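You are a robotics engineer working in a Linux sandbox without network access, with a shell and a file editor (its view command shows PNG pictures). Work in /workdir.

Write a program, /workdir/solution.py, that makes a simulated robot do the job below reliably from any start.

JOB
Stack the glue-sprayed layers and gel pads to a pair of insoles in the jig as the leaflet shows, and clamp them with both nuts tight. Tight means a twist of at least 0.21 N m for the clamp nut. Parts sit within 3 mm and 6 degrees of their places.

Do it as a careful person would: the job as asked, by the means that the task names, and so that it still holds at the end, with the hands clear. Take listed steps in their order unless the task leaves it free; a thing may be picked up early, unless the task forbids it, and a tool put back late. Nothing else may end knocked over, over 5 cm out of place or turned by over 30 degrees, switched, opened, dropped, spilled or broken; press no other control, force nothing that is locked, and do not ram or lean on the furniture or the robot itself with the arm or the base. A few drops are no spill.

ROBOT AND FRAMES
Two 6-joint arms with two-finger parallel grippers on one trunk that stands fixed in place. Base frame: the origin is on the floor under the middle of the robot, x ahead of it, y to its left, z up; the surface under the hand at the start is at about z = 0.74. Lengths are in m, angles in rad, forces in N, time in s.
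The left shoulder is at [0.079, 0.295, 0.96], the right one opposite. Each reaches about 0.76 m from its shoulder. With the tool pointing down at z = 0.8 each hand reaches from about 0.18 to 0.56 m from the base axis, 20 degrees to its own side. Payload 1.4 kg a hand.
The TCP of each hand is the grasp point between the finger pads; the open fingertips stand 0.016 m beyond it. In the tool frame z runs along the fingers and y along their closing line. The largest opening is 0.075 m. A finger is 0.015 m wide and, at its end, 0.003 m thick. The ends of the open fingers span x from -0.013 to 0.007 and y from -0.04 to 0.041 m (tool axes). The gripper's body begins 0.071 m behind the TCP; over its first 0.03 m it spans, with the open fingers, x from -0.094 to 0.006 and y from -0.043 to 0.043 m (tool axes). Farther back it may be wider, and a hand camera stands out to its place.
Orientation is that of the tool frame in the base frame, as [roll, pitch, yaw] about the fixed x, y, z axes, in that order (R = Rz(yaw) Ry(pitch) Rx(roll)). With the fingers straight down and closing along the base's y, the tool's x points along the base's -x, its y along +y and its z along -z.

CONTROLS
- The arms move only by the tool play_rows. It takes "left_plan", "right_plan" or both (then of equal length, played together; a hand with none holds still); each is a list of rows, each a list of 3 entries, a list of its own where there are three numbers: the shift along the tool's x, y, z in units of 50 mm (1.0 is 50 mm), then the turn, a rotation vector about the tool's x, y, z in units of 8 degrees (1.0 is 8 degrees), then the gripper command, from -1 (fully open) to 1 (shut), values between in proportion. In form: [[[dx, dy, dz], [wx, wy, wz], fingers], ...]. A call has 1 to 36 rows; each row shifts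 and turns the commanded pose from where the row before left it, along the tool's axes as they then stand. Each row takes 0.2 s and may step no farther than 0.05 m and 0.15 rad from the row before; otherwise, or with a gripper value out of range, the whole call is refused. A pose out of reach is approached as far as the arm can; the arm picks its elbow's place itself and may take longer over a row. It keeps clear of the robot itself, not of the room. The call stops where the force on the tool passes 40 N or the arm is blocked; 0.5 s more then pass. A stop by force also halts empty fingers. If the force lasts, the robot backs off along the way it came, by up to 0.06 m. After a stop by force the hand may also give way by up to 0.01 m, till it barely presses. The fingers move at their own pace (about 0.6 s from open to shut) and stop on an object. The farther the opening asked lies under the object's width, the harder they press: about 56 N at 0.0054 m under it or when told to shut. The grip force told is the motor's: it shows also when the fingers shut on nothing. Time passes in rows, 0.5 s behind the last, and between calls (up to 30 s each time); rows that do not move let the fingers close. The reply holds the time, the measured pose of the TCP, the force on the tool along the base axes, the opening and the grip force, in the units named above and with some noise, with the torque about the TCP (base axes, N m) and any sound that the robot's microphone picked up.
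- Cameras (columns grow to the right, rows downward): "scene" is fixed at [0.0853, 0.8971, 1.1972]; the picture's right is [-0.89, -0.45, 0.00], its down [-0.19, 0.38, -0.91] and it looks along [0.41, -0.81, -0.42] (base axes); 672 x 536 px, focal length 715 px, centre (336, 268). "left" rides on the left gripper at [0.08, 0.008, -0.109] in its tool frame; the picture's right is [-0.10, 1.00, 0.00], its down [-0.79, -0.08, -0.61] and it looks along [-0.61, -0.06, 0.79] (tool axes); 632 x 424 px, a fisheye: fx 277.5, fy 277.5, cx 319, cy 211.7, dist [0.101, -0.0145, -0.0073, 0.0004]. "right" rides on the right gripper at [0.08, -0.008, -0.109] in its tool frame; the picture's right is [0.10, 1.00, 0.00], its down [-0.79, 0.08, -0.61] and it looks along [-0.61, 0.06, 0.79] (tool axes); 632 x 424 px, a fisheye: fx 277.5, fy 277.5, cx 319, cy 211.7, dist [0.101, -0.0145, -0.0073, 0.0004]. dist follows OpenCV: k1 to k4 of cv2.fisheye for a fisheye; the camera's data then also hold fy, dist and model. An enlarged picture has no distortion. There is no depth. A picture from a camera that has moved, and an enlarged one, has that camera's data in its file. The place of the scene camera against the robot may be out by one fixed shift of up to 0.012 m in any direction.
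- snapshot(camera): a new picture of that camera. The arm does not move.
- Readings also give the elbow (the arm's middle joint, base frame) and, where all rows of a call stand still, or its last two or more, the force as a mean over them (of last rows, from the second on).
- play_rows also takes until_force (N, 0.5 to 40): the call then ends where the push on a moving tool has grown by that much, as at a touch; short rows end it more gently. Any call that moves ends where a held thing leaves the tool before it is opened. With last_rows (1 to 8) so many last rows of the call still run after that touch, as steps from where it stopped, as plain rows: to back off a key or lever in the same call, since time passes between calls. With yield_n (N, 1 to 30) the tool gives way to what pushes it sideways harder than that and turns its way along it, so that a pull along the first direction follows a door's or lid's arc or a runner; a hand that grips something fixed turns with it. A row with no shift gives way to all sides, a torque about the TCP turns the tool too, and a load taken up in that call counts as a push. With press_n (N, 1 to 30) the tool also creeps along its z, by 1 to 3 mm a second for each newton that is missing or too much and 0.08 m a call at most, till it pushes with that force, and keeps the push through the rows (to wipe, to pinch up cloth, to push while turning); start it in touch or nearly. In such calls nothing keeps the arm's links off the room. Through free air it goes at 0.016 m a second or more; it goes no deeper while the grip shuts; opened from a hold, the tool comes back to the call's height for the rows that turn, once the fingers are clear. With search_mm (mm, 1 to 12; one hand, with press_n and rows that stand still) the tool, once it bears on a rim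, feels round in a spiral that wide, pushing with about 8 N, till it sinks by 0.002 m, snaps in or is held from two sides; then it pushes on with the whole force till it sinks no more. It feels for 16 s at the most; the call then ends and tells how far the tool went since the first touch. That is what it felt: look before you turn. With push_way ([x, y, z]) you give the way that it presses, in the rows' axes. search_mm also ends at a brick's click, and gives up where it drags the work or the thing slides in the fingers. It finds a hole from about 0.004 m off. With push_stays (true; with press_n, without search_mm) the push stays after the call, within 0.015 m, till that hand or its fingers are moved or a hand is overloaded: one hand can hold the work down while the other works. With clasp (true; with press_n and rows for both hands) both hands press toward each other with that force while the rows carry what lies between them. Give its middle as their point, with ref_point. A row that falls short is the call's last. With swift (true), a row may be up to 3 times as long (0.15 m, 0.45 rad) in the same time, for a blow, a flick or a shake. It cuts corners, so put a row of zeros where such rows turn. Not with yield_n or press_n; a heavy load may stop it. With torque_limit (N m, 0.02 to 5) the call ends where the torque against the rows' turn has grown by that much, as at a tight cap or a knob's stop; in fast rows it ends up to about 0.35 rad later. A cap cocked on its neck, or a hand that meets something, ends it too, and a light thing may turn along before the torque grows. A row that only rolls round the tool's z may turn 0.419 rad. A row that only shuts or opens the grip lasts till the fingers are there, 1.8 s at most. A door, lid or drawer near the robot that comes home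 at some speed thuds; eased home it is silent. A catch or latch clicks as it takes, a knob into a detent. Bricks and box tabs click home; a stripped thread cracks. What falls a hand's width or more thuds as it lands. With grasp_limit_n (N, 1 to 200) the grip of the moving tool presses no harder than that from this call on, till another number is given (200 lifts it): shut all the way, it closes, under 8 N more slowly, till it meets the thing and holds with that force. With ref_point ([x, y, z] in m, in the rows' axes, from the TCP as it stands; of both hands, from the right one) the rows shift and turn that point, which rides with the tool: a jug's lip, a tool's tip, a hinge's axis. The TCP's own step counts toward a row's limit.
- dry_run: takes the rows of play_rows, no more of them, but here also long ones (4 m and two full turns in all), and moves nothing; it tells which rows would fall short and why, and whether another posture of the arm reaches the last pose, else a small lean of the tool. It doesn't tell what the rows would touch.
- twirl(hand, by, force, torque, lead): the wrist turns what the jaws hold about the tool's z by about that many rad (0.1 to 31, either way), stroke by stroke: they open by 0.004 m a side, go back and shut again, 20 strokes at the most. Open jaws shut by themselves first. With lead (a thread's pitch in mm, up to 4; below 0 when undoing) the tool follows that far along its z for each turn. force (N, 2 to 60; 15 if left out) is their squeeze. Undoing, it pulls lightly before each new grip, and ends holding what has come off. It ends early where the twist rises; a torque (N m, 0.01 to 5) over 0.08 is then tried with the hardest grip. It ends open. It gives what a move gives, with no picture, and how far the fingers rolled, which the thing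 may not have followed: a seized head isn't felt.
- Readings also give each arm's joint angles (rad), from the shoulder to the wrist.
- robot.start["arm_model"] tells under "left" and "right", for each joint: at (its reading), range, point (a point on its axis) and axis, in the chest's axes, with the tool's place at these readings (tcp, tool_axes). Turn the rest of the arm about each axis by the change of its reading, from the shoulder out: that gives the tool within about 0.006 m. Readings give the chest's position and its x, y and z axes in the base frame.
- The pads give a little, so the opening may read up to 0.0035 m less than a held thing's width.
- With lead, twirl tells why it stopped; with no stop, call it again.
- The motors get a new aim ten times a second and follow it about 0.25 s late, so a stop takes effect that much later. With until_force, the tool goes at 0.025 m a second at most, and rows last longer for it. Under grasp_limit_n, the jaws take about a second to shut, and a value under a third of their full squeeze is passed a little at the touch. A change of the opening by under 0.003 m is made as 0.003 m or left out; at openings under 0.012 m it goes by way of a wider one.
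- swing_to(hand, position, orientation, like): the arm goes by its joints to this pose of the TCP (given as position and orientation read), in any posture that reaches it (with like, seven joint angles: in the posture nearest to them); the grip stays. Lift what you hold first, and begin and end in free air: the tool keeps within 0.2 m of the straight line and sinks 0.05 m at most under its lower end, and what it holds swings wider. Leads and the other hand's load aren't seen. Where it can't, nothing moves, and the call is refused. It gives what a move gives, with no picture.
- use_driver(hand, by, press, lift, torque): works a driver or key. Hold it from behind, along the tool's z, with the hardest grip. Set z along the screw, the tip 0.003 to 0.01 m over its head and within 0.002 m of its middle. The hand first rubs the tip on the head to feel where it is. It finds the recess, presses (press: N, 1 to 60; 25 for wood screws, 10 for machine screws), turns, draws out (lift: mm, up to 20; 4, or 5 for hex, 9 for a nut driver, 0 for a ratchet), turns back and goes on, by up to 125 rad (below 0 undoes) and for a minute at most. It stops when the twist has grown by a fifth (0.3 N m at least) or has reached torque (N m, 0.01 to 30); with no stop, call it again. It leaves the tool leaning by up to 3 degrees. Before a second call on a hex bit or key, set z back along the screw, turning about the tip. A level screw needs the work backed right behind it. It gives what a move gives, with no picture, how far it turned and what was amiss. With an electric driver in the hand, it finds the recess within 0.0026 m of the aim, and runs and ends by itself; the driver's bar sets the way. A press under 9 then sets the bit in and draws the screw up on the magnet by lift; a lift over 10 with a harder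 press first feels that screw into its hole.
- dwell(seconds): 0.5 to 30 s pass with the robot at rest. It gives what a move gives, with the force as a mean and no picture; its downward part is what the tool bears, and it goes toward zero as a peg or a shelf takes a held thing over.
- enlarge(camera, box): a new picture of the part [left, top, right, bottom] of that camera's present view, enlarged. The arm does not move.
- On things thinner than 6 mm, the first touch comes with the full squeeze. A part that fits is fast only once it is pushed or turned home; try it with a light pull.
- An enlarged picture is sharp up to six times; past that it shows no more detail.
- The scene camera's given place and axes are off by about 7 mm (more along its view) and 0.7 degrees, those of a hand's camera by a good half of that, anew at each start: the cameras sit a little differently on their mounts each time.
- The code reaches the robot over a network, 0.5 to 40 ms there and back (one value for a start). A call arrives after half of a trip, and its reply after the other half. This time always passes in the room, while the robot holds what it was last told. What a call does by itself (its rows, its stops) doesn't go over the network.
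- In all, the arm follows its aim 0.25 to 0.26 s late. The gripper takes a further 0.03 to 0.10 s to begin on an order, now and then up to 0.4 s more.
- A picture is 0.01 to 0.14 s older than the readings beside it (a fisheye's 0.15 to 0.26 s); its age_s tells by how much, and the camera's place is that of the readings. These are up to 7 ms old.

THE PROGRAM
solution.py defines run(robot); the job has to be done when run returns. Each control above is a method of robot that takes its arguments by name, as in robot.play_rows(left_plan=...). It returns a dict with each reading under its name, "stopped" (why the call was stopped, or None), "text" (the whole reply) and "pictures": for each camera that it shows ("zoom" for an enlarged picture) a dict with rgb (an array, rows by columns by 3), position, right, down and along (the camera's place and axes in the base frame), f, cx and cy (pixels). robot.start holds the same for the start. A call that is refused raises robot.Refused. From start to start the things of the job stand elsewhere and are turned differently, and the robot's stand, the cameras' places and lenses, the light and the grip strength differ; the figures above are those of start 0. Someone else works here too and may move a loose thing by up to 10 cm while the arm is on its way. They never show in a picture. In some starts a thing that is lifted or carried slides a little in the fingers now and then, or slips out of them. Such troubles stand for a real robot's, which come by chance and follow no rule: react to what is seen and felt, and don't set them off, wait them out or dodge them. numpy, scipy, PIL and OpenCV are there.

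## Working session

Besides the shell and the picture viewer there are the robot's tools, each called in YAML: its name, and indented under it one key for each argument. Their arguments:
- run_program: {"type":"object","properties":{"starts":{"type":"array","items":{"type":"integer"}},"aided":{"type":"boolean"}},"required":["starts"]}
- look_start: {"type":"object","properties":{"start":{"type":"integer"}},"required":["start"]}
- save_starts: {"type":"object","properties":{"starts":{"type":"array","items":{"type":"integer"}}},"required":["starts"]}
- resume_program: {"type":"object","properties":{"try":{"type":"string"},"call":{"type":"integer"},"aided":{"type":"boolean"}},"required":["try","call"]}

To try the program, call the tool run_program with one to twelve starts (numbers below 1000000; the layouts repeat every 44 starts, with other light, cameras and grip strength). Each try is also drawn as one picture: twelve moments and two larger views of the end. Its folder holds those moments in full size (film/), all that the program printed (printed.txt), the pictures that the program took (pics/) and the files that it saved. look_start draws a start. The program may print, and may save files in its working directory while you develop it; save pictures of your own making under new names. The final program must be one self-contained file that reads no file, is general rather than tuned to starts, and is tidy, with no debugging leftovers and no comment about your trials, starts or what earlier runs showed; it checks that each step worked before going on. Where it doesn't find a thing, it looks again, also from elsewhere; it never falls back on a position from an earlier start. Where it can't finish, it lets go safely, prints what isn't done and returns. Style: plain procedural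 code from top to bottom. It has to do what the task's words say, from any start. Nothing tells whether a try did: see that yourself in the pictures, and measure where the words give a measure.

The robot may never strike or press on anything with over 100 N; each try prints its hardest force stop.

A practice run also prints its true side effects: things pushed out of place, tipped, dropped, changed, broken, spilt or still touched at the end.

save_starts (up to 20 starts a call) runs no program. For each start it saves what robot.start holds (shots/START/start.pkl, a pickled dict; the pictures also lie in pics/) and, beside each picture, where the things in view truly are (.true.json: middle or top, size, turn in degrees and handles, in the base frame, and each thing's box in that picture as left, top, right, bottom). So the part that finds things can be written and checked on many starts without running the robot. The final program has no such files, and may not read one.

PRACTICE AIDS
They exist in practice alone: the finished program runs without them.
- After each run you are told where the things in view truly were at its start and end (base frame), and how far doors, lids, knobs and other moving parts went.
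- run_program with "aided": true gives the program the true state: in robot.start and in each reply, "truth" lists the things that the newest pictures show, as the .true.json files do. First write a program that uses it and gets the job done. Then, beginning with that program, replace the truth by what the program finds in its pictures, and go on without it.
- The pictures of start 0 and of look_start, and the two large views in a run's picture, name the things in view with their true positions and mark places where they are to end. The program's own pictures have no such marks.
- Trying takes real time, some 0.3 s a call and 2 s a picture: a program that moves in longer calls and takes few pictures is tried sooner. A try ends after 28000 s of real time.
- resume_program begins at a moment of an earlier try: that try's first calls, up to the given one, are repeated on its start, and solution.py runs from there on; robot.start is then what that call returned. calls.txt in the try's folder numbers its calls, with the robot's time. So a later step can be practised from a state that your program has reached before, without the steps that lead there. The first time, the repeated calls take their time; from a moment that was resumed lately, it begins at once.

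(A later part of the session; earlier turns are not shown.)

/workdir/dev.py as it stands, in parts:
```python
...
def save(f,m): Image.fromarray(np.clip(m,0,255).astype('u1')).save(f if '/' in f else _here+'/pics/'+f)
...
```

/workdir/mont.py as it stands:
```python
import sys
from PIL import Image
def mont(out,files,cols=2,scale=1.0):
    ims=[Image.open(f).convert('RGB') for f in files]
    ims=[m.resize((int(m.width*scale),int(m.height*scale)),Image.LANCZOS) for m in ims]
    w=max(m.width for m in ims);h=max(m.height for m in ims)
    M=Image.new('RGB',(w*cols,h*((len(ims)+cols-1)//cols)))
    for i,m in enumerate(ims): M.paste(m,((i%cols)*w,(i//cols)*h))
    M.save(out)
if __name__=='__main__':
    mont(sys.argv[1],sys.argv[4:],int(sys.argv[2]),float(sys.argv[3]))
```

run_program:
  starts: [176,179,182,186,189,192,195,198,208,210,214,216]

```text
start 176: the program ran to its end; ended at 1844 s after 952 calls; force stops 0; side effects: none; picture: runs/062_start176/film.png
truly, at the start (base frame, m): lay-up jig middle [0.545, 0.06, 0.772], turned -90.0 degrees; left-foot fibre board middle [0.565, 0.264, 0.758], turned -88.0 degrees; left-foot cut-out foam layer middle [0.561, 0.364, 0.759], turned -88.0 degrees; left-foot top cover middle [0.557, 0.464, 0.758], turned -88.0 degrees; left-foot press block middle [0.401, 0.302, 0.756], turned 2.0 degrees; heel gel pad middle [0.428, 0.477, 0.758], turned -88.0 degrees; arch gel pad middle [0.36, 0.485, 0.758], turned -88.0 degrees; ball gel pad middle [0.357, 0.435, 0.758], turned -88.0 degrees; toe gel pad middle [0.427, 0.43, 0.758], turned -88.0 degrees; right-foot fibre board middle [0.571, -0.141, 0.758], turned -90.0 degrees; right-foot cut-out foam layer middle [0.571, -0.241, 0.759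], turned -90.0 degrees; right-foot top cover middle [0.571, -0.341, 0.758], turned -90.0 degrees; right-foot press block middle [0.391, -0.177, 0.756], turned -170.0 degrees; heel gel pad middle [0.443, -0.36, 0.758], turned -90.0 degrees; arch gel pad middle [0.375, -0.37, 0.758], turned -90.0 degrees; ball gel pad middle [0.37, -0.32, 0.758], turned -90.0 degrees
truly, at the end (base frame, m): lay-up jig middle [0.53, 0.06, 0.772], turned -91.0 degrees; left-foot fibre board middle [0.53, 0.111, 0.755], turned -92.0 degrees; left-foot cut-out foam layer middle [0.53, 0.113, 0.759], turned -91.0 degrees; left-foot top cover middle [0.532, 0.112, 0.763], turned -91.0 degrees; left-foot press block middle [0.532, 0.112, 0.772], turned -91.0 degrees; right-foot fibre board middle [0.528, 0.008, 0.755], turned -91.0 degrees; right-foot cut-out foam layer middle [0.528, 0.007, 0.759], turned -92.0 degrees; right-foot top cover middle [0.529, 0.007, 0.763], turned -91.0 degrees; right-foot press block middle [0.529, 0.007, 0.772], turned -91.0 degrees; clamp bar middle [0.53, 0.06, 0.783], turned -91.0 degrees; clamp nut middle [0.532, 0.163, 0.795], turned 121.0 degrees; clamp nut middle [0.527, -0.043, 0.795], turned -76.0 degrees; right-foot layer board middle [0.505, -0.235, 0.748], turned -90.0 degrees; left-foot layer board middle [0.495, 0.355, 0.748], turned -88.0 degrees; work t-shirt middle [0.703, 0.681, 0.788], its own corners (two of the hem, then the upper outer ends) [[0.711, 0.587, 0.748], [0.684, 0.692, 0.746], [0.832, 0.601, 0.756], [0.643, 0.613, 0.745]], the middle of its top edge [0.735, 0.792, 0.748], 12% lying open
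Trying again: stopped in row 9 (right hand): the held thing left the tool; the commanded pose is now the measured one
Trying again: stopped in row 9 (left hand): the held thing left the tool; the commanded pose is now the measured one
Trying again: the right block isn't where it was
Trying again: the bar doesn't lie on the blocks
Trying again: the fingers missed the bar
Trying again: stopped in row 8 (left hand): the held thing left the tool; the commanded pose is now the measured one
Trying again: the left nut isn't where it was
Trying again: the left nut isn't where it was
Trying again: the left nut doesn't stand upright
The insoles are laid up and both nuts are tight.

start 179: the program ran to its end; ended at 1474 s after 827 calls; force stops 0; side effects: none; picture: runs/062_start179/film.png
truly, at the start (base frame, m): lay-up jig middle [0.545, 0.06, 0.772], turned -90.0 degrees; left-foot fibre board middle [0.593, 0.263, 0.758], turned -89.0 degrees; left-foot cut-out foam layer middle [0.59, 0.363, 0.759], turned -89.0 degrees; left-foot top cover middle [0.588, 0.463, 0.758], turned -89.0 degrees; left-foot press block middle [0.429, 0.304, 0.756], turned 1.0 degrees; heel gel pad middle [0.459, 0.479, 0.758], turned -89.0 degrees; arch gel pad middle [0.391, 0.487, 0.758], turned -89.0 degrees; ball gel pad middle [0.387, 0.437, 0.758], turned -89.0 degrees; toe gel pad middle [0.457, 0.432, 0.758], turned -89.0 degrees; right-foot fibre board middle [0.571, -0.141, 0.758], turned -90.0 degrees; right-foot cut-out foam layer middle [0.571, -0.241, 0.759], turned -90.0 degrees; right-foot top cover middle [0.571, -0.341, 0.758], turned -90.0 degrees; right-foot press block middle [0.409, -0.186, 0.756], turned 180.0 degrees; heel gel pad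 middle [0.443, -0.36, 0.758], turned -90.0 degrees; arch gel pad middle [0.375, -0.37, 0.758], turned -90.0 degrees; ball gel pad middle [0.37, -0.32, 0.758], turned -90.0 degrees
truly, at the end (base frame, m): lay-up jig middle [0.509, 0.058, 0.772], turned -90.0 degrees; left-foot fibre board middle [0.509, 0.11, 0.755], turned -90.0 degrees; left-foot cut-out foam layer middle [0.509, 0.109, 0.759], turned -90.0 degrees; left-foot top cover middle [0.51, 0.111, 0.763], turned -90.0 degrees; left-foot press block middle [0.508, 0.111, 0.772], turned -90.0 degrees; right-foot fibre board middle [0.508, 0.006, 0.755], turned -91.0 degrees; right-foot cut-out foam layer middle [0.508, 0.006, 0.759], turned -90.0 degrees; right-foot top cover middle [0.509, 0.006, 0.763], turned -90.0 degrees; right-foot press block middle [0.508, 0.005, 0.772], turned -90.0 degrees; clamp bar middle [0.508, 0.059, 0.783], turned -90.0 degrees; clamp nut middle [0.509, 0.161, 0.795], turned 163.0 degrees; clamp nut middle [0.508, -0.045, 0.795], turned -154.0 degrees; right-foot layer board middle [0.505, -0.235, 0.748], turned -90.0 degrees; left-foot layer board middle [0.524, 0.356, 0.748], turned -89.0 degrees; work t-shirt middle [0.703, 0.681, 0.788], its own corners (two of the hem, then the upper outer ends) [[0.711, 0.587, 0.748], [0.684, 0.692, 0.746], [0.832, 0.601, 0.756], [0.643, 0.613, 0.745]], the middle of its top edge [0.735, 0.792, 0.748], 12% lying open; laundry tub middle [0.725, 0.69, 0.782], turned 0.0 degrees
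Trying again: stopped in row 9 (left hand): the held thing left the tool; the commanded pose is now the measured one
The insoles are laid up and both nuts are tight.

start 182: the program ran to its end; ended at 1616 s after 857 calls; force stops 0; side effects: none; picture: runs/062_start182/film.png
truly, at the start (base frame, m): lay-up jig middle [0.595, -0.09, 0.772], turned -90.0 degrees; left-foot fibre board middle [0.628, 0.117, 0.758], turned -87.0 degrees; left-foot cut-out foam layer middle [0.624, 0.217, 0.759], turned -87.0 degrees; left-foot top cover middle [0.619, 0.317, 0.758], turned -87.0 degrees; left-foot press block middle [0.464, 0.154, 0.756], turned 3.0 degrees; heel gel pad middle [0.49, 0.33, 0.758], turned -87.0 degrees; arch gel pad middle [0.421, 0.337, 0.758], turned -87.0 degrees; ball gel pad middle [0.419, 0.286, 0.758], turned -87.0 degrees; toe gel pad middle [0.489, 0.283, 0.758], turned -87.0 degrees; right-foot fibre board middle [0.621, -0.291, 0.758], turned -90.0 degrees; right-foot cut-out foam layer middle [0.621, -0.391, 0.759], turned -90.0 degrees; right-foot top cover middle [0.621, -0.491, 0.758], turned -90.0 degrees; right-foot press block middle [0.459, -0.336, 0.756], turned 180.0 degrees; heel gel pad middle [0.493, -0.51, 0.758], turned -90.0 degrees; arch gel pad middle [0.425, -0.52, 0.758], turned -90.0 degrees; ball gel pad middle [0.42, -0.47, 0.758], turned -90.0 degrees
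truly, at the end (base frame, m): lay-up jig middle [0.581, -0.092, 0.772], turned -89.0 degrees; left-foot fibre board middle [0.579, -0.04, 0.755], turned -90.0 degrees; left-foot cut-out foam layer middle [0.58, -0.041, 0.759], turned -90.0 degrees; left-foot top cover middle [0.58, -0.041, 0.763], turned -89.0 degrees; left-foot press block middle [0.581, -0.039, 0.772], turned -90.0 degrees; right-foot fibre board middle [0.581, -0.145, 0.755], turned -90.0 degrees; right-foot cut-out foam layer middle [0.581, -0.144, 0.759], turned -90.0 degrees; right-foot top cover middle [0.582, -0.145, 0.763], turned -90.0 degrees; right-foot press block middle [0.581, -0.145, 0.772], turned -89.0 degrees; clamp bar middle [0.58, -0.093, 0.783], turned -89.0 degrees; clamp nut middle [0.58, 0.011, 0.794], turned -162.0 degrees; clamp nut middle [0.582, -0.195, 0.795], turned -102.0 degrees; right-foot layer board middle [0.555, -0.385, 0.748], turned -90.0 degrees; left-foot layer board middle [0.557, 0.208, 0.748], turned -87.0 degrees; work t-shirt middle [0.753, 0.531, 0.788], its own corners (two of the hem, then the upper outer ends) [[0.761, 0.437, 0.748], [0.733, 0.542, 0.746], [0.882, 0.451, 0.756], [0.693, 0.462, 0.745]], the middle of its top edge [0.785, 0.642, 0.748], 12% lying open
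Trying again: the left hand doesn't reach [ 0.549 -0.036  0.781]
Trying again: the left hand doesn't reach [ 0.549 -0.036  0.798]
Trying again: the left hand doesn't reach [ 0.549 -0.036  0.798]
The insoles are laid up and both nuts are tight.

start 186: the program ran to its end; ended at 1576 s after 840 calls; force stops 0; side effects: none; picture: runs/062_start186/film.png
truly, at the start (base frame, m): lay-up jig middle [0.545, 0.01, 0.772], turned -90.0 degrees; left-foot fibre board middle [0.572, 0.211, 0.758], turned -90.0 degrees; left-foot cut-out foam layer middle [0.571, 0.311, 0.759], turned -90.0 degrees; left-foot top cover middle [0.57, 0.411, 0.758], turned -90.0 degrees; left-foot press block middle [0.409, 0.254, 0.756], turned 0.0 degrees; heel gel pad middle [0.442, 0.429, 0.758], turned -90.0 degrees; arch gel pad middle [0.374, 0.439, 0.758], turned -90.0 degrees; ball gel pad middle [0.369, 0.389, 0.758], turned -90.0 degrees; toe gel pad middle [0.439, 0.382, 0.758], turned -90.0 degrees; right-foot fibre board middle [0.571, -0.191, 0.758], turned -90.0 degrees; right-foot cut-out foam layer middle [0.571, -0.291, 0.759], turned -90.0 degrees; right-foot top cover middle [0.571, -0.391, 0.758], turned -90.0 degrees; right-foot press block middle [0.409, -0.236, 0.756], turned 180.0 degrees; heel gel pad middle [0.443, -0.41, 0.758], turned -90.0 degrees; arch gel pad middle [0.375, -0.42, 0.758], turned -90.0 degrees; ball gel pad middle [0.37, -0.37, 0.758], turned -90.0 degrees
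truly, at the end (base frame, m): lay-up jig middle [0.513, 0.01, 0.772], turned -90.0 degrees; left-foot fibre board middle [0.514, 0.061, 0.755], turned -90.0 degrees; left-foot cut-out foam layer middle [0.513, 0.063, 0.759], turned -90.0 degrees; left-foot top cover middle [0.514, 0.062, 0.763], turned -90.0 degrees; left-foot press block middle [0.514, 0.062, 0.772], turned -90.0 degrees; right-foot fibre board middle [0.513, -0.042, 0.755], turned -91.0 degrees; right-foot cut-out foam layer middle [0.512, -0.043, 0.759], turned -91.0 degrees; right-foot top cover middle [0.514, -0.042, 0.763], turned -90.0 degrees; right-foot press block middle [0.514, -0.042, 0.772], turned -90.0 degrees; clamp bar middle [0.512, 0.01, 0.783], turned -90.0 degrees; clamp nut middle [0.513, 0.113, 0.795], turned 174.0 degrees; clamp nut middle [0.513, -0.093, 0.795], turned -135.0 degrees; left-foot layer board middle [0.505, 0.305, 0.748], turned -90.0 degrees; right-foot layer board middle [0.505, -0.285, 0.748], turned -90.0 degrees; work t-shirt middle [0.703, 0.631, 0.788], its own corners (two of the hem, then the upper outer ends) [[0.711, 0.537, 0.748], [0.684, 0.642, 0.746], [0.832, 0.551, 0.756], [0.643, 0.563, 0.745]], the middle of its top edge [0.735, 0.742, 0.748], 12% lying open
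Trying again: the left block isn't where it was
Trying again: the left nut hasn't gone down over the stud
Trying again: the fingers missed the left nut on its stud
The insoles are laid up and both nuts are tight.

start 189: the program ran to its end; ended at 1487 s after 794 calls; force stops 0; side effects: none; picture: runs/062_start189/film.png
truly, at the start (base frame, m): lay-up jig middle [0.495, 0.01, 0.772], turned -90.0 degrees; left-foot fibre board middle [0.517, 0.208, 0.758], turned -89.0 degrees; left-foot cut-out foam layer middle [0.516, 0.308, 0.759], turned -89.0 degrees; left-foot top cover middle [0.515, 0.408, 0.758], turned -89.0 degrees; left-foot press block middle [0.354, 0.251, 0.756], turned 1.0 degrees; heel gel pad middle [0.386, 0.426, 0.758], turned -89.0 degrees; arch gel pad middle [0.318, 0.435, 0.758], turned -89.0 degrees; ball gel pad middle [0.313, 0.385, 0.758], turned -89.0 degrees; toe gel pad middle [0.384, 0.379, 0.758], turned -89.0 degrees; right-foot fibre board middle [0.511, -0.189, 0.758], turned -90.0 degrees; right-foot cut-out foam layer middle [0.511, -0.289, 0.759], turned -90.0 degrees; right-foot top cover middle [0.51, -0.389, 0.758], turned -90.0 degrees; right-foot press block middle [0.348, -0.232, 0.756], turned 180.0 degrees; heel gel pad middle [0.381, -0.407, 0.758], turned -90.0 degrees; arch gel pad middle [0.313, -0.417, 0.758], turned -90.0 degrees; ball gel pad middle [0.309, -0.367, 0.758], turned -90.0 degrees
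truly, at the end (base frame, m): lay-up jig middle [0.495, 0.01, 0.772], turned -90.0 degrees; left-foot fibre board middle [0.496, 0.062, 0.755], turned -89.0 degrees; left-foot cut-out foam layer middle [0.494, 0.063, 0.759], turned -90.0 degrees; left-foot top cover middle [0.495, 0.062, 0.763], turned -90.0 degrees; left-foot press block middle [0.494, 0.062, 0.772], turned -90.0 degrees; right-foot fibre board middle [0.494, -0.042, 0.755], turned -90.0 degrees; right-foot cut-out foam layer middle [0.494, -0.042, 0.759], turned -90.0 degrees; right-foot top cover middle [0.495, -0.042, 0.763], turned -90.0 degrees; right-foot press block middle [0.496, -0.043, 0.772], turned -90.0 degrees; clamp bar middle [0.494, 0.01, 0.783], turned -90.0 degrees; clamp nut middle [0.495, 0.113, 0.795], turned -78.0 degrees; clamp nut middle [0.495, -0.093, 0.795], turned -170.0 degrees; right-foot layer board middle [0.444, -0.283, 0.748], turned -90.0 degrees; left-foot layer board middle [0.449, 0.301, 0.748], turned -89.0 degrees; work t-shirt middle [0.653, 0.631, 0.788], its own corners (two of the hem, then the upper outer ends) [[0.661, 0.537, 0.748], [0.634, 0.642, 0.746], [0.782, 0.551, 0.756], [0.593, 0.563, 0.745]], the middle of its top edge [0.685, 0.742, 0.748], 12% lying open
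Trying again: the right toe doesn't lie flush in its cut-out
Trying again: stopped in row 7 (right hand): the held thing left the tool; the commanded pose is now the measured one
Trying again: the fingers missed the right nut on its stud
The insoles are laid up and both nuts are tight.

start 192: the program ran to its end; ended at 1838 s after 959 calls; force stops 0; side effects: none; picture: runs/062_start192/film.png
truly, at the start (base frame, m): lay-up jig middle [0.576, 0.01, 0.772], turned 176.0 degrees; left-foot fibre board middle [0.616, 0.214, 0.758], turned -90.0 degrees; left-foot cut-out foam layer middle [0.616, 0.314, 0.759], turned -90.0 degrees; left-foot top cover middle [0.617, 0.414, 0.758], turned -90.0 degrees; left-foot press block middle [0.453, 0.259, 0.756], turned 0.0 degrees; heel gel pad middle [0.489, 0.434, 0.758], turned -90.0 degrees; arch gel pad middle [0.421, 0.444, 0.758], turned -90.0 degrees; ball gel pad middle [0.415, 0.394, 0.758], turned -90.0 degrees; toe gel pad middle [0.485, 0.387, 0.758], turned -90.0 degrees; right-foot fibre board middle [0.621, -0.191, 0.758], turned -90.0 degrees; right-foot cut-out foam layer middle [0.621, -0.291, 0.759], turned -90.0 degrees; right-foot top cover middle [0.621, -0.391, 0.758], turned -90.0 degrees; right-foot press block middle [0.459, -0.236, 0.756], turned 180.0 degrees; heel gel pad middle [0.493, -0.41, 0.758], turned -90.0 degrees; arch gel pad middle [0.425, -0.42, 0.758], turned -90.0 degrees; ball gel pad middle [0.42, -0.37, 0.758], turned -90.0 degrees
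truly, at the end (base frame, m): lay-up jig middle [0.405, 0.01, 0.771], turned 180.0 degrees; left-foot fibre board middle [0.458, 0.009, 0.755], turned 180.0 degrees; left-foot cut-out foam layer middle [0.458, 0.011, 0.759], turned -180.0 degrees; left-foot top cover middle [0.458, 0.011, 0.763], turned -180.0 degrees; left-foot press block middle [0.457, 0.008, 0.771], turned -180.0 degrees; right-foot fibre board middle [0.352, 0.009, 0.754], turned -179.0 degrees; right-foot cut-out foam layer middle [0.352, 0.009, 0.757], turned -179.0 degrees; right-foot top cover middle [0.354, 0.009, 0.761], turned 180.0 degrees; right-foot press block middle [0.354, 0.009, 0.77], turned 180.0 degrees; clamp bar middle [0.405, 0.009, 0.782], turned 180.0 degrees; clamp nut middle [0.508, 0.01, 0.795], turned 16.0 degrees; clamp nut middle [0.302, 0.01, 0.792], turned 166.0 degrees; left-foot layer board middle [0.55, 0.308, 0.748], turned -90.0 degrees; right-foot layer board middle [0.555, -0.285, 0.748], turned -90.0 degrees; work t-shirt middle [0.753, 0.631, 0.788], its own corners (two of the hem, then the upper outer ends) [[0.761, 0.537, 0.748], [0.734, 0.642, 0.746], [0.882, 0.551, 0.756], [0.693, 0.562, 0.745]], the middle of its top edge [0.785, 0.742, 0.748], 12% lying open
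Trying again: the bar doesn't lie on the blocks
Trying again: the bar doesn't lie on the blocks
Trying again: the fingers missed the bar
The insoles are laid up and both nuts are tight.
The jig stays nearer than it stood: the hands can't take it all the way back.

start 195: the program ran to its end; ended at 1650 s after 883 calls; force stops 0; side effects: none; picture: runs/062_start195/film.png
truly, at the start (base frame, m): lay-up jig middle [0.645, -0.04, 0.772], turned -90.0 degrees; left-foot fibre board middle [0.682, 0.174, 0.758], turned -89.0 degrees; left-foot cut-out foam layer middle [0.679, 0.274, 0.759], turned -89.0 degrees; left-foot top cover middle [0.677, 0.374, 0.758], turned -89.0 degrees; left-foot press block middle [0.518, 0.214, 0.756], turned 1.0 degrees; heel gel pad middle [0.548, 0.39, 0.758], turned -89.0 degrees; arch gel pad middle [0.48, 0.398, 0.758], turned -89.0 degrees; ball gel pad middle [0.476, 0.348, 0.758], turned -89.0 degrees; toe gel pad middle [0.546, 0.342, 0.758], turned -89.0 degrees; right-foot fibre board middle [0.671, -0.237, 0.758], turned -90.0 degrees; right-foot cut-out foam layer middle [0.671, -0.337, 0.759], turned -90.0 degrees; right-foot top cover middle [0.672, -0.437, 0.758], turned -90.0 degrees; right-foot press block middle [0.508, -0.283, 0.756], turned -180.0 degrees; heel gel pad middle [0.544, -0.457, 0.758], turned -90.0 degrees; arch gel pad middle [0.476, -0.468, 0.758], turned -90.0 degrees; ball gel pad middle [0.471, -0.418, 0.758], turned -90.0 degrees
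truly, at the end (base frame, m): lay-up jig middle [0.63, -0.044, 0.772], turned -91.0 degrees; left-foot fibre board middle [0.631, 0.009, 0.755], turned -90.0 degrees; left-foot cut-out foam layer middle [0.63, 0.009, 0.759], turned -90.0 degrees; left-foot top cover middle [0.632, 0.01, 0.763], turned -91.0 degrees; left-foot press block middle [0.631, 0.009, 0.772], turned -91.0 degrees; right-foot fibre board middle [0.63, -0.096, 0.755], turned -91.0 degrees; right-foot cut-out foam layer middle [0.629, -0.096, 0.759], turned -91.0 degrees; right-foot top cover middle [0.631, -0.095, 0.763], turned -91.0 degrees; right-foot press block middle [0.629, -0.095, 0.772], turned -91.0 degrees; clamp bar middle [0.63, -0.044, 0.783], turned -91.0 degrees; clamp nut middle [0.631, 0.059, 0.795], turned -93.0 degrees; clamp nut middle [0.629, -0.147, 0.795], turned -17.0 degrees; left-foot layer board middle [0.613, 0.266, 0.748], turned -89.0 degrees; right-foot layer board middle [0.605, -0.332, 0.748], turned -90.0 degrees; work t-shirt middle [0.803, 0.581, 0.788], its own corners (two of the hem, then the upper outer ends) [[0.811, 0.487, 0.748], [0.783, 0.592, 0.746], [0.932, 0.501, 0.756], [0.743, 0.512, 0.745]], the middle of its top edge [0.835, 0.692, 0.748], 12% lying open; laundry tub middle [0.825, 0.59, 0.782], turned 0.0 degrees
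Trying again: stopped in row 6 (right hand): the held thing left the tool; the commanded pose is now the measured one
Trying again: stopped in row 7 (left hand): the held thing left the tool; the commanded pose is now the measured one
The insoles are laid up and both nuts are tight.

start 198: the program ran to its end; ended at 1417 s after 754 calls; force stops 0; side effects: none; picture: runs/062_start198/film.png
truly, at the start (base frame, m): lay-up jig middle [0.595, 0.01, 0.772], turned -90.0 degrees; left-foot fibre board middle [0.627, 0.209, 0.758], turned -91.0 degrees; left-foot cut-out foam layer middle [0.629, 0.309, 0.759], turned -91.0 degrees; left-foot top cover middle [0.63, 0.409, 0.758], turned -91.0 degrees; left-foot press block middle [0.465, 0.256, 0.756], turned -1.0 degrees; heel gel pad middle [0.502, 0.43, 0.758], turned -91.0 degrees; arch gel pad middle [0.434, 0.441, 0.758], turned -91.0 degrees; ball gel pad middle [0.429, 0.391, 0.758], turned -91.0 degrees; toe gel pad middle [0.498, 0.383, 0.758], turned -91.0 degrees; right-foot fibre board middle [0.617, -0.212, 0.758], turned -95.0 degrees; right-foot cut-out foam layer middle [0.609, -0.312, 0.759], turned -95.0 degrees; right-foot top cover middle [0.601, -0.412, 0.758], turned -95.0 degrees; right-foot press block middle [0.452, -0.244, 0.756], turned 175.0 degrees; heel gel pad middle [0.472, -0.42, 0.758], turned -95.0 degrees; arch gel pad middle [0.403, -0.425, 0.758], turned -95.0 degrees; ball gel pad middle [0.402, -0.375, 0.758], turned -95.0 degrees
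truly, at the end (base frame, m): lay-up jig middle [0.58, 0.01, 0.772], turned -89.0 degrees; left-foot fibre board middle [0.579, 0.062, 0.755], turned -88.0 degrees; left-foot cut-out foam layer middle [0.578, 0.063, 0.759], turned -89.0 degrees; left-foot top cover middle [0.58, 0.063, 0.763], turned -89.0 degrees; left-foot press block middle [0.578, 0.063, 0.772], turned -89.0 degrees; right-foot fibre board middle [0.581, -0.04, 0.755], turned -89.0 degrees; right-foot cut-out foam layer middle [0.581, -0.041, 0.759], turned -89.0 degrees; right-foot top cover middle [0.58, -0.041, 0.763], turned -89.0 degrees; right-foot press block middle [0.581, -0.043, 0.772], turned -88.0 degrees; clamp bar middle [0.58, 0.011, 0.783], turned -89.0 degrees; clamp nut middle [0.578, 0.113, 0.795], turned 118.0 degrees; clamp nut middle [0.582, -0.093, 0.795], turned -91.0 degrees; left-foot layer board middle [0.562, 0.304, 0.748], turned -91.0 degrees; right-foot layer board middle [0.544, -0.301, 0.748], turned -95.0 degrees; work t-shirt middle [0.753, 0.631, 0.788], its own corners (two of the hem, then the upper outer ends) [[0.761, 0.537, 0.748], [0.734, 0.642, 0.746], [0.882, 0.551, 0.756], [0.693, 0.562, 0.745]], the middle of its top edge [0.785, 0.742, 0.748], 12% lying open; lay-up leaflet middle [0.847, -0.068, 0.873], turned -91.0 degrees
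The insoles are laid up and both nuts are tight.

start 208: the program ran to its end; ended at 1490 s after 805 calls; force stops 1, the hardest at 40 N; side effects: none; picture: runs/062_start208/film.png
truly, at the start (base frame, m): lay-up jig middle [0.595, 0.01, 0.772], turned -90.0 degrees; left-foot fibre board middle [0.613, 0.224, 0.758], turned -88.0 degrees; left-foot cut-out foam layer middle [0.611, 0.324, 0.759], turned -88.0 degrees; left-foot top cover middle [0.608, 0.424, 0.758], turned -88.0 degrees; left-foot press block middle [0.45, 0.264, 0.756], turned 2.0 degrees; heel gel pad middle [0.479, 0.439, 0.758], turned -88.0 degrees; arch gel pad middle [0.411, 0.447, 0.758], turned -88.0 degrees; ball gel pad middle [0.407, 0.397, 0.758], turned -88.0 degrees; toe gel pad middle [0.478, 0.392, 0.758], turned -88.0 degrees; right-foot fibre board middle [0.634, -0.204, 0.758], turned -93.0 degrees; right-foot cut-out foam layer middle [0.627, -0.303, 0.759], turned -93.0 degrees; right-foot top cover middle [0.621, -0.403, 0.758], turned -93.0 degrees; right-foot press block middle [0.469, -0.238, 0.756], turned 177.0 degrees; heel gel pad middle [0.492, -0.414, 0.758], turned -93.0 degrees; arch gel pad middle [0.424, -0.42, 0.758], turned -93.0 degrees; ball gel pad middle [0.422, -0.37, 0.758], turned -93.0 degrees
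truly, at the end (base frame, m): lay-up jig middle [0.581, 0.007, 0.772], turned -90.0 degrees; left-foot fibre board middle [0.581, 0.061, 0.755], turned -90.0 degrees; left-foot cut-out foam layer middle [0.581, 0.06, 0.759], turned -90.0 degrees; left-foot top cover middle [0.582, 0.061, 0.763], turned -90.0 degrees; left-foot press block middle [0.582, 0.06, 0.772], turned -90.0 degrees; right-foot fibre board middle [0.58, -0.045, 0.755], turned -91.0 degrees; right-foot cut-out foam layer middle [0.58, -0.045, 0.759], turned -91.0 degrees; right-foot top cover middle [0.581, -0.044, 0.763], turned -90.0 degrees; right-foot press block middle [0.581, -0.045, 0.772], turned -90.0 degrees; clamp bar middle [0.581, 0.007, 0.783], turned -90.0 degrees; clamp nut middle [0.582, 0.11, 0.795], turned -39.0 degrees; clamp nut middle [0.581, -0.096, 0.794], turned 93.0 degrees; left-foot layer board middle [0.545, 0.316, 0.748], turned -88.0 degrees; right-foot layer board middle [0.562, -0.293, 0.748], turned -93.0 degrees; work t-shirt middle [0.753, 0.631, 0.788], its own corners (two of the hem, then the upper outer ends) [[0.761, 0.537, 0.748], [0.734, 0.642, 0.746], [0.882, 0.551, 0.756], [0.693, 0.562, 0.745]], the middle of its top edge [0.785, 0.742, 0.748], 12% lying open
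Trying again: the right arch doesn't lie flush in its cut-out
Trying again: stopped in row 3 (right hand): the force on the tool passed its limit at 40 N (the readings are from after the stop); the commanded pose is now the measured one
The insoles are laid up and both nuts are tight.

start 210: the program ran to its end; ended at 1532 s after 846 calls; force stops 0; side effects: none; picture: runs/062_start210/film.png
truly, at the start (base frame, m): lay-up jig middle [0.495, 0.01, 0.772], turned -90.0 degrees; left-foot fibre board middle [0.534, 0.219, 0.758], turned -88.0 degrees; left-foot cut-out foam layer middle [0.53, 0.319, 0.759], turned -88.0 degrees; left-foot top cover middle [0.526, 0.419, 0.758], turned -88.0 degrees; left-foot press block middle [0.37, 0.256, 0.756], turned 2.0 degrees; heel gel pad middle [0.397, 0.432, 0.758], turned -88.0 degrees; arch gel pad middle [0.328, 0.44, 0.758], turned -88.0 degrees; ball gel pad middle [0.325, 0.389, 0.758], turned -88.0 degrees; toe gel pad middle [0.396, 0.385, 0.758], turned -88.0 degrees; right-foot fibre board middle [0.528, -0.212, 0.758], turned -96.0 degrees; right-foot cut-out foam layer middle [0.519, -0.312, 0.759], turned -96.0 degrees; right-foot top cover middle [0.509, -0.412, 0.758], turned -96.0 degrees; right-foot press block middle [0.362, -0.241, 0.756], turned 174.0 degrees; heel gel pad middle [0.38, -0.418, 0.758], turned -96.0 degrees; arch gel pad middle [0.311, -0.421, 0.758], turned -96.0 degrees; ball gel pad middle [0.311, -0.371, 0.758], turned -96.0 degrees
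truly, at the end (base frame, m): lay-up jig middle [0.495, 0.01, 0.772], turned -90.0 degrees; left-foot fibre board middle [0.494, 0.062, 0.755], turned -91.0 degrees; left-foot cut-out foam layer middle [0.494, 0.062, 0.759], turned -90.0 degrees; left-foot top cover middle [0.496, 0.062, 0.763], turned -90.0 degrees; left-foot press block middle [0.496, 0.061, 0.772], turned -90.0 degrees; right-foot fibre board middle [0.494, -0.043, 0.755], turned -90.0 degrees; right-foot cut-out foam layer middle [0.494, -0.043, 0.759], turned -90.0 degrees; right-foot top cover middle [0.496, -0.042, 0.763], turned -90.0 degrees; right-foot press block middle [0.495, -0.042, 0.772], turned -90.0 degrees; clamp bar middle [0.495, 0.009, 0.783], turned -90.0 degrees; clamp nut middle [0.495, 0.113, 0.795], turned -143.0 degrees; clamp nut middle [0.495, -0.093, 0.794], turned 151.0 degrees; left-foot layer board middle [0.464, 0.31, 0.748], turned -88.0 degrees; right-foot layer board middle [0.454, -0.3, 0.748], turned -96.0 degrees; work t-shirt middle [0.653, 0.631, 0.788], its own corners (two of the hem, then the upper outer ends) [[0.661, 0.537, 0.748], [0.634, 0.642, 0.746], [0.782, 0.551, 0.756], [0.593, 0.563, 0.745]], the middle of its top edge [0.685, 0.742, 0.748], 12% lying open
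Trying again: stopped in row 4 (right hand): the held thing left the tool; the commanded pose is now the measured one
Trying again: the left block isn't where it was
The insoles are laid up and both nuts are tight.

start 214: the program ran to its end; ended at 1669 s after 943 calls; force stops 0; side effects: none; picture: runs/062_start214/film.png
truly, at the start (base frame, m): lay-up jig middle [0.645, -0.09, 0.772], turned -90.0 degrees; left-foot fibre board middle [0.697, 0.118, 0.758], turned -90.0 degrees; left-foot cut-out foam layer middle [0.697, 0.218, 0.759], turned -90.0 degrees; left-foot top cover middle [0.697, 0.318, 0.758], turned -90.0 degrees; left-foot press block middle [0.534, 0.163, 0.756], turned 0.0 degrees; heel gel pad middle [0.569, 0.338, 0.758], turned -90.0 degrees; arch gel pad middle [0.501, 0.348, 0.758], turned -90.0 degrees; ball gel pad middle [0.496, 0.298, 0.758], turned -90.0 degrees; toe gel pad middle [0.566, 0.291, 0.758], turned -90.0 degrees; right-foot fibre board middle [0.671, -0.291, 0.758], turned -91.0 degrees; right-foot cut-out foam layer middle [0.669, -0.391, 0.759], turned -91.0 degrees; right-foot top cover middle [0.666, -0.491, 0.758], turned -91.0 degrees; right-foot press block middle [0.507, -0.332, 0.756], turned 179.0 degrees; heel gel pad middle [0.538, -0.508, 0.758], turned -91.0 degrees; arch gel pad middle [0.469, -0.516, 0.758], turned -91.0 degrees; ball gel pad middle [0.466, -0.466, 0.758], turned -91.0 degrees
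truly, at the end (base frame, m): lay-up jig middle [0.632, -0.091, 0.772], turned -90.0 degrees; left-foot fibre board middle [0.632, -0.039, 0.755], turned -90.0 degrees; left-foot cut-out foam layer middle [0.632, -0.04, 0.759], turned -90.0 degrees; left-foot top cover middle [0.633, -0.039, 0.763], turned -91.0 degrees; left-foot press block middle [0.634, -0.039, 0.772], turned -90.0 degrees; right-foot fibre board middle [0.632, -0.145, 0.755], turned -90.0 degrees; right-foot cut-out foam layer middle [0.631, -0.144, 0.759], turned -91.0 degrees; right-foot top cover middle [0.633, -0.144, 0.763], turned -90.0 degrees; right-foot press block middle [0.633, -0.144, 0.772], turned -90.0 degrees; clamp bar middle [0.632, -0.091, 0.783], turned -90.0 degrees; clamp nut middle [0.632, 0.011, 0.795], turned -7.0 degrees; clamp nut middle [0.632, -0.195, 0.794], turned 67.0 degrees; right-foot layer board middle [0.602, -0.384, 0.748], turned -91.0 degrees; left-foot layer board middle [0.631, 0.213, 0.748], turned -90.0 degrees; work t-shirt middle [0.803, 0.531, 0.788], its own corners (two of the hem, then the upper outer ends) [[0.811, 0.437, 0.748], [0.783, 0.542, 0.746], [0.932, 0.451, 0.756], [0.743, 0.462, 0.745]], the middle of its top edge [0.835, 0.642, 0.748], 12% lying open; laundry tub middle [0.825, 0.54, 0.782], turned 0.0 degrees
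Trying again: the left block isn't where it was
The insoles are laid up and both nuts are tight.

start 216: the program ran to its end; ended at 1524 s after 827 calls; force stops 0; side effects: none; picture: runs/062_start216/film.png
truly, at the start (base frame, m): lay-up jig middle [0.495, -0.09, 0.772], turned -90.0 degrees; left-foot fibre board middle [0.509, 0.117, 0.758], turned -91.0 degrees; left-foot cut-out foam layer middle [0.51, 0.217, 0.759], turned -91.0 degrees; left-foot top cover middle [0.511, 0.317, 0.758], turned -91.0 degrees; left-foot press block middle [0.347, 0.163, 0.756], turned -1.0 degrees; heel gel pad middle [0.383, 0.338, 0.758], turned -91.0 degrees; arch gel pad middle [0.315, 0.348, 0.758], turned -91.0 degrees; ball gel pad middle [0.309, 0.298, 0.758], turned -91.0 degrees; toe gel pad middle [0.379, 0.291, 0.758], turned -91.0 degrees; right-foot fibre board middle [0.53, -0.296, 0.758], turned -92.0 degrees; right-foot cut-out foam layer middle [0.526, -0.396, 0.759], turned -92.0 degrees; right-foot top cover middle [0.523, -0.496, 0.758], turned -92.0 degrees; right-foot press block middle [0.366, -0.335, 0.756], turned 178.0 degrees; heel gel pad middle [0.393, -0.511, 0.758], turned -92.0 degrees; arch gel pad middle [0.325, -0.518, 0.758], turned -92.0 degrees; ball gel pad middle [0.322, -0.468, 0.758], turned -92.0 degrees
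truly, at the end (base frame, m): lay-up jig middle [0.454, -0.091, 0.772], turned -90.0 degrees; left-foot fibre board middle [0.452, -0.038, 0.755], turned -89.0 degrees; left-foot cut-out foam layer middle [0.452, -0.038, 0.759], turned -89.0 degrees; left-foot top cover middle [0.454, -0.038, 0.763], turned -90.0 degrees; left-foot press block middle [0.455, -0.039, 0.772], turned -89.0 degrees; right-foot fibre board middle [0.454, -0.142, 0.755], turned -89.0 degrees; right-foot cut-out foam layer middle [0.453, -0.142, 0.759], turned -89.0 degrees; right-foot top cover middle [0.455, -0.143, 0.763], turned -90.0 degrees; right-foot press block middle [0.454, -0.143, 0.772], turned -89.0 degrees; clamp bar middle [0.453, -0.092, 0.783], turned -90.0 degrees; clamp nut middle [0.453, 0.012, 0.795], turned -134.0 degrees; clamp nut middle [0.454, -0.194, 0.794], turned 55.0 degrees; right-foot layer board middle [0.46, -0.388, 0.748], turned -92.0 degrees; left-foot layer board middle [0.443, 0.212, 0.748], turned -91.0 degrees; work t-shirt middle [0.653, 0.531, 0.788], its own corners (two of the hem, then the upper outer ends) [[0.661, 0.437, 0.748], [0.633, 0.542, 0.746], [0.782, 0.451, 0.756], [0.593, 0.463, 0.745]], the middle of its top edge [0.685, 0.642, 0.748], 12% lying open
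Trying again: stopped in row 9 (right hand): the held thing left the tool; the commanded pose is now the measured one
The insoles are laid up and both nuts are tight.
```

```bash
cd /workdir; sed -n '100,104p' runs/062_start176/calls.txt | cut -c1-200; ls runs/062_start176/film; cat > /tmp/t.py <<'EOF'
import glob,os
for d in sorted(glob.glob('/workdir/runs/062_*')):
    z=sorted(int(os.path.basename(f).split('_')[0]) for f in glob.glob(d+'/pics/*zoom.png'))
    print(d[-3:],[(a,b) for a,b in zip(z,z[1:]) if b-a>55])
EOF
python /tmp/t.py
```

```text
100 199.8 s play_rows
101 201.1 s play_rows
102 203.2 s play_rows
103 205.3 s play_rows
104 208.9 s play_rows
00_0s.png
01_50s.png
02_107s.png
03_168s.png
04_265s.png
05_426s.png
06_652s.png
07_848s.png
08_1052s.png
09_1239s.png
10_1533s.png
11_1844s.png
176 [(58, 253), (431, 609), (665, 737), (753, 812)]
179 [(58, 207), (408, 529), (532, 594), (594, 678)]
182 [(58, 231), (449, 627)]
186 [(58, 206), (405, 648), (655, 730)]
189 [(19, 134), (365, 507), (510, 586), (605, 678)]
192 [(58, 264), (478, 739), (747, 815)]
195 [(83, 265), (473, 669), (685, 748)]
198 [(58, 226), (407, 588), (595, 659)]
208 [(58, 211), (435, 596), (610, 671)]
210 [(19, 136), (364, 494), (498, 569), (596, 670)]
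214 [(58, 226), (428, 661), (669, 738)]
216 [(58, 213), (440, 608), (615, 683)]
```

```bash
cd /workdir; cat > /tmp/t.py <<'EOF'
import glob,os
from PIL import Image,ImageDraw
ims=[]
for d in sorted(glob.glob('/workdir/runs/062_*')):
    z=sorted(int(os.path.basename(f).split('_')[0]) for f in glob.glob(d+'/pics/*zoom.png'))
    a=[a for a,b in zip(z,z[1:]) if b-a>55][1]
    f=glob.glob(d+'/pics/%03d_*.png'%(a-1))[0]
    m=Image.open(f).convert('RGB').crop((190,0,600,250)).resize((615,375),Image.LANCZOS)
    ImageDraw.Draw(m).text((4,4),d[-3:]+' '+os.path.basename(f),fill=(255,0,0));ims.append(m)
M=Image.new('RGB',(615*3,375*4))
for i,m in enumerate(ims): M.paste(m,(i%3*615,i//3*375))
M.save('pics/a.png')
EOF
python /tmp/t.py; python mont.py pics/b.png 4 0.62 $(for d in runs/062_*; do ls $d/film/11_*; done)
```

```text
(no output)
```

View /workdir/pics/a.png

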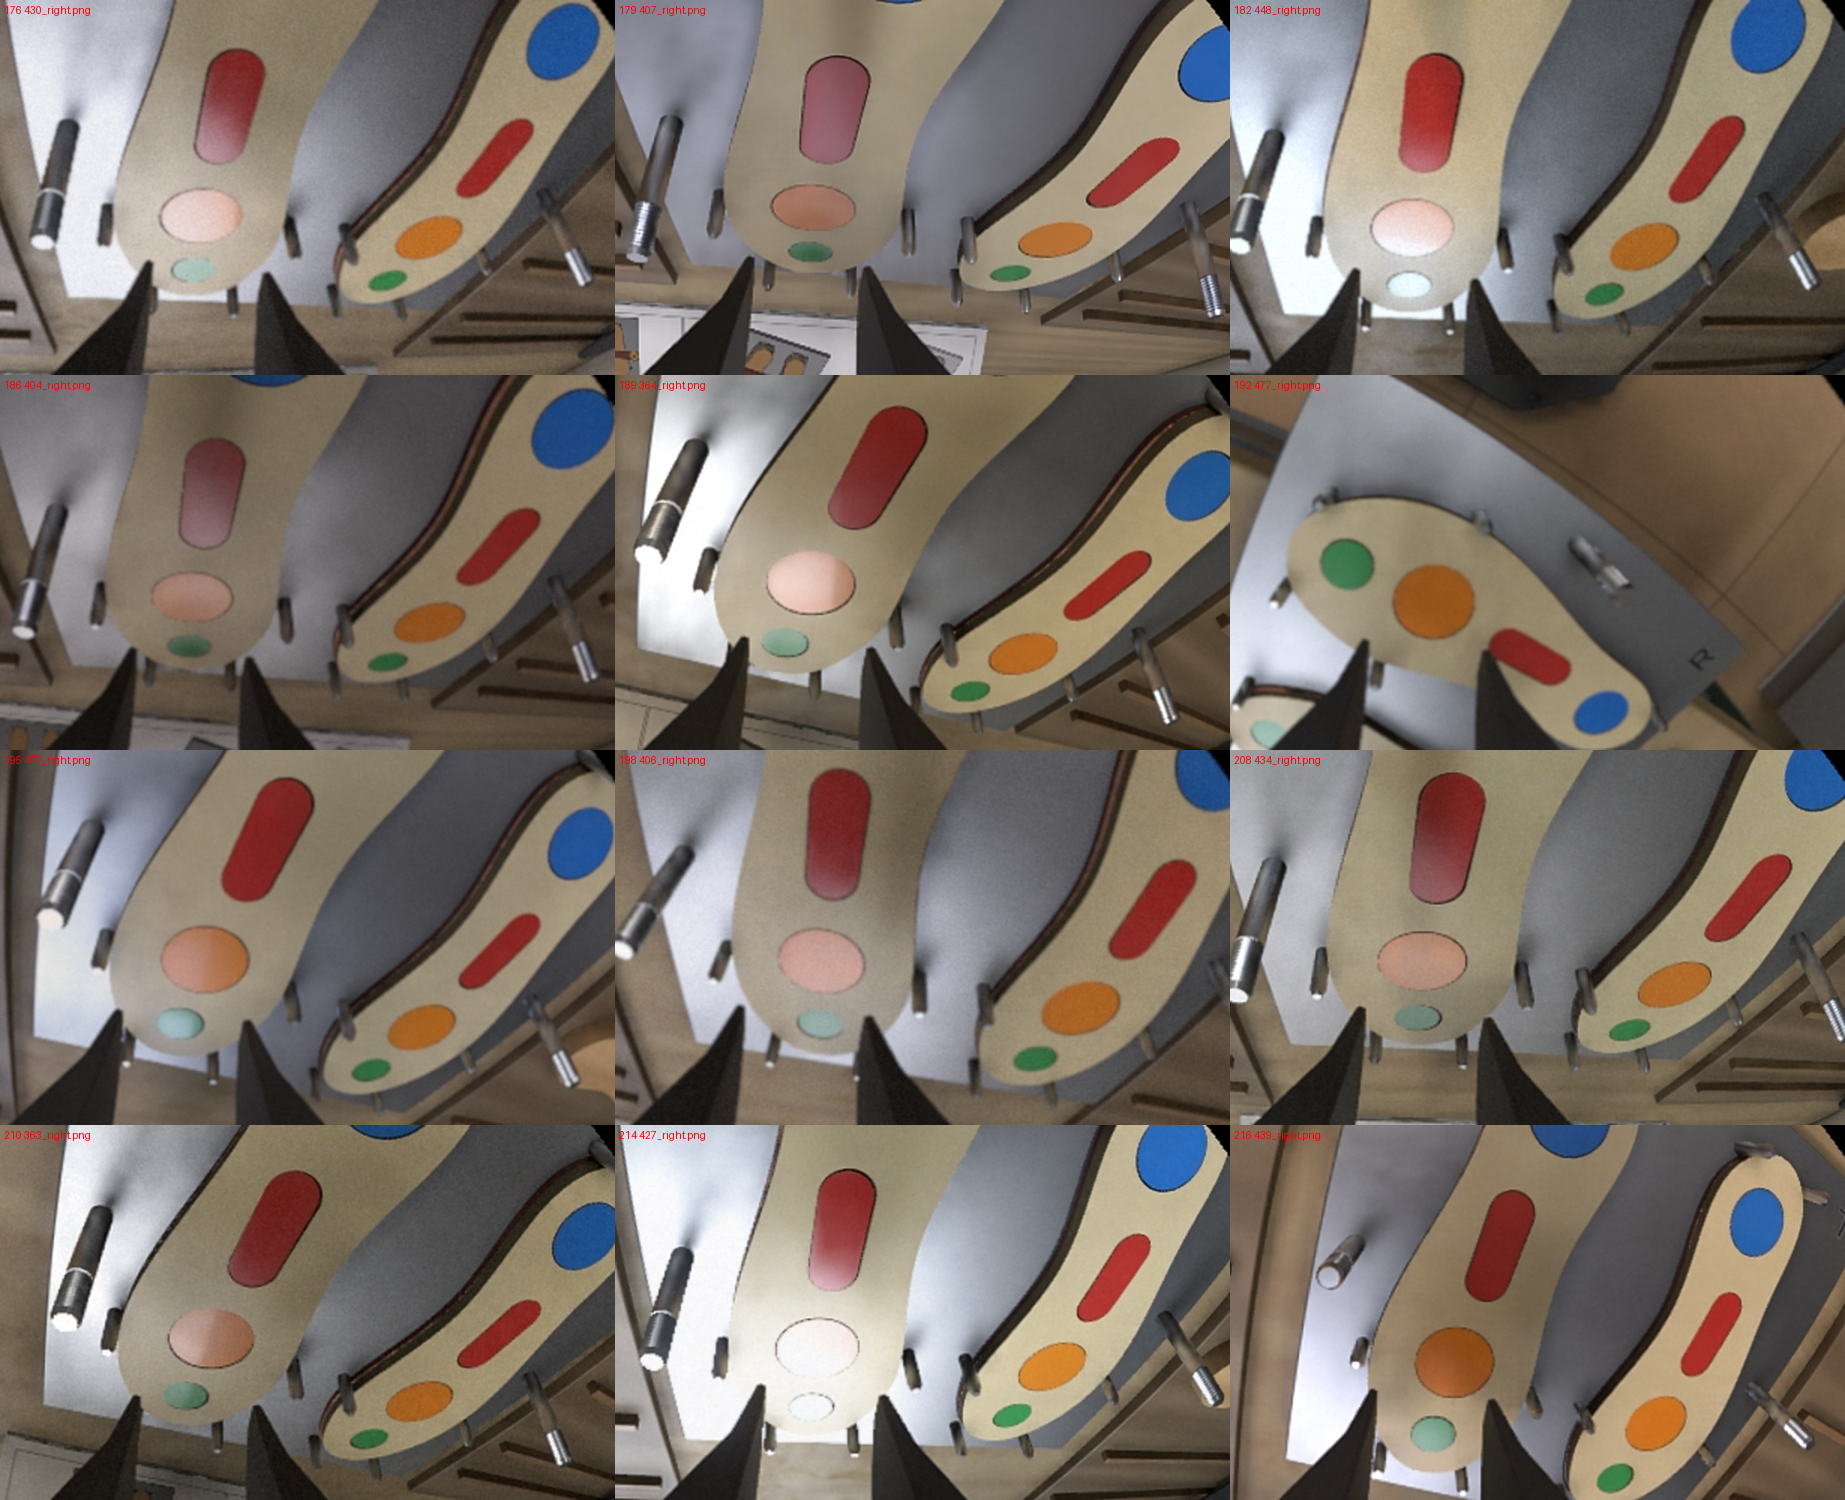

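View /workdir/pics/b.png

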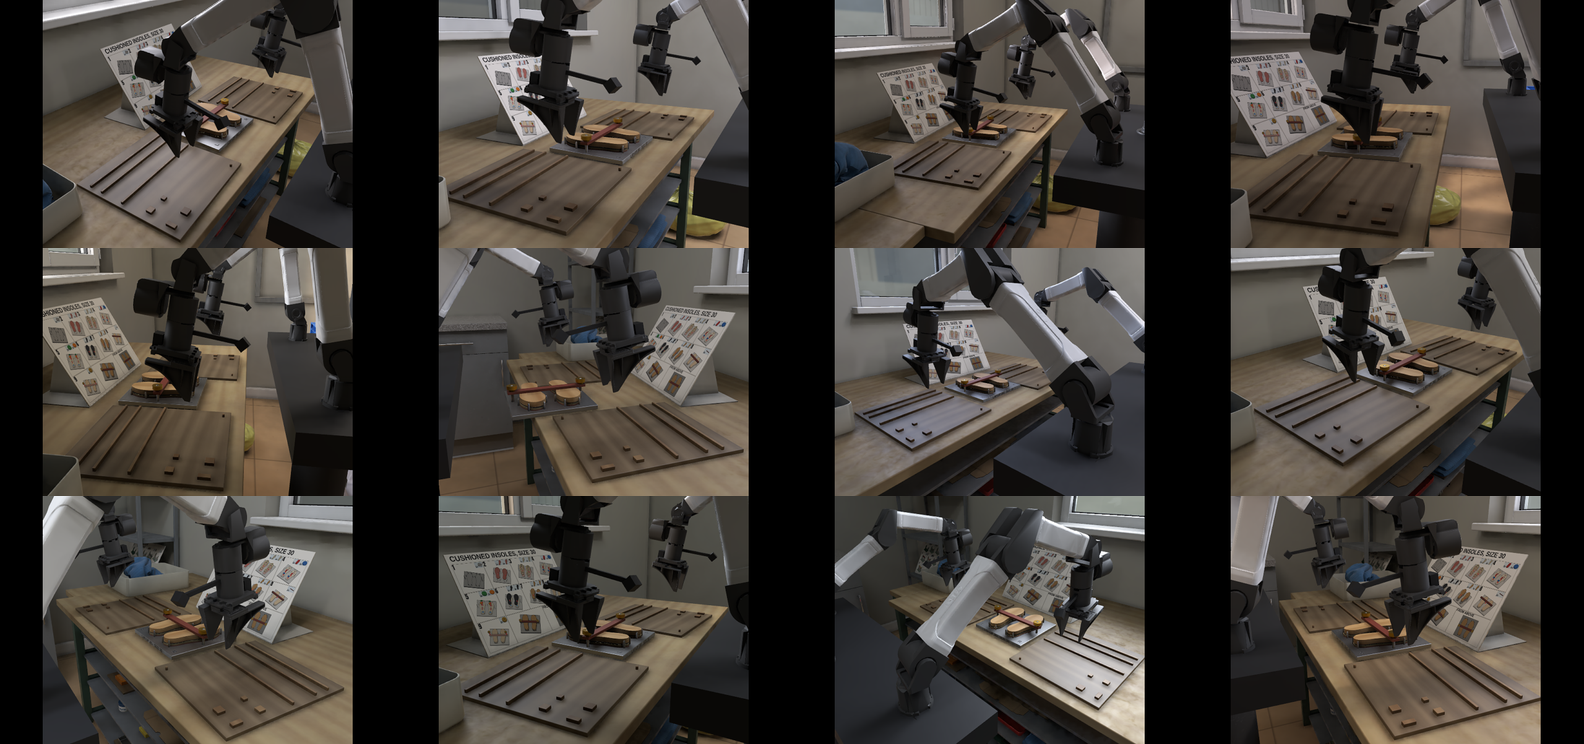

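```bash
cd /workdir; cmp solution.py runs/062_start176/solution.py && echo "solution.py is the tested file"; grep -n -i "LOG(\|SHOW(\|CHECK(\|open(\|pickle\|truth\|trial\|start [0-9]" solution.py | grep -v "np.log"; sed -n 1,25p solution.py; cat runs/062_*/printed.txt | grep -c "held thing left"; grep -l "held thing left" runs/062_*/printed.txt | wc -l
cat > /tmp/t.py <<'EOF'
import glob,os
import numpy as np
from PIL import Image,ImageDraw
ims=[]
def blue(f):
    m=np.array(Image.open(f).convert('RGB')).astype(int)[30:190,250:390]
    return ((m[...,2]>m[...,0]+50)&(m[...,2]>m[...,1]+20)).sum()
def add(d,f,box):
    m=Image.open(f).convert('RGB').crop(box).resize((400,300),Image.LANCZOS)
    ImageDraw.Draw(m).text((4,4),d[-3:]+' '+os.path.basename(f),fill=(255,0,0));ims.append(m)
for d in sorted(glob.glob('/workdir/runs/062_*')):
    z=sorted(int(os.path.basename(f).split('_')[0]) for f in glob.glob(d+'/pics/*zoom.png'))
    a=[a for a,b in zip(z,z[1:]) if b-a>55][1]
    wide=lambda h:[f for k in z if 100<k<=a for f in glob.glob(d+'/pics/%03d_%s.png'%(k-1,h))]
    c=[f for f in wide('right') if blue(f)>500]
    add(d,(c or wide('right'))[-1],(160,0,480,240))
    if d.endswith('192'): extra=(d,wide('left')[-1],(60,0,580,390))
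add(*extra)
M=Image.new('RGB',(400*5,300*3))
for i,m in enumerate(ims): M.paste(m,(i%5*400,i//5*300))
M.save('pics/a.png')
EOF
python /tmp/t.py
```

```text
solution.py is the tested file
import time
from itertools import product

import cv2
import numpy as np
from scipy.interpolate import CubicSpline
from scipy.spatial.transform import Rotation

MM = 0.001
DEG = np.pi / 180
SIDE = {"left": 1, "right": -1}
HANDS = ("left", "right")
OTHER = {"left": "right", "right": "left"}
RANDOM = np.random.default_rng(0)


# ---------------------------------------------------------------- frames

def turn(vector):
    return cv2.Rodrigues(np.asarray(vector, float))[0]


def turn_vector(matrix):
    return Rotation.from_matrix(matrix).as_rotvec()

9
6
```

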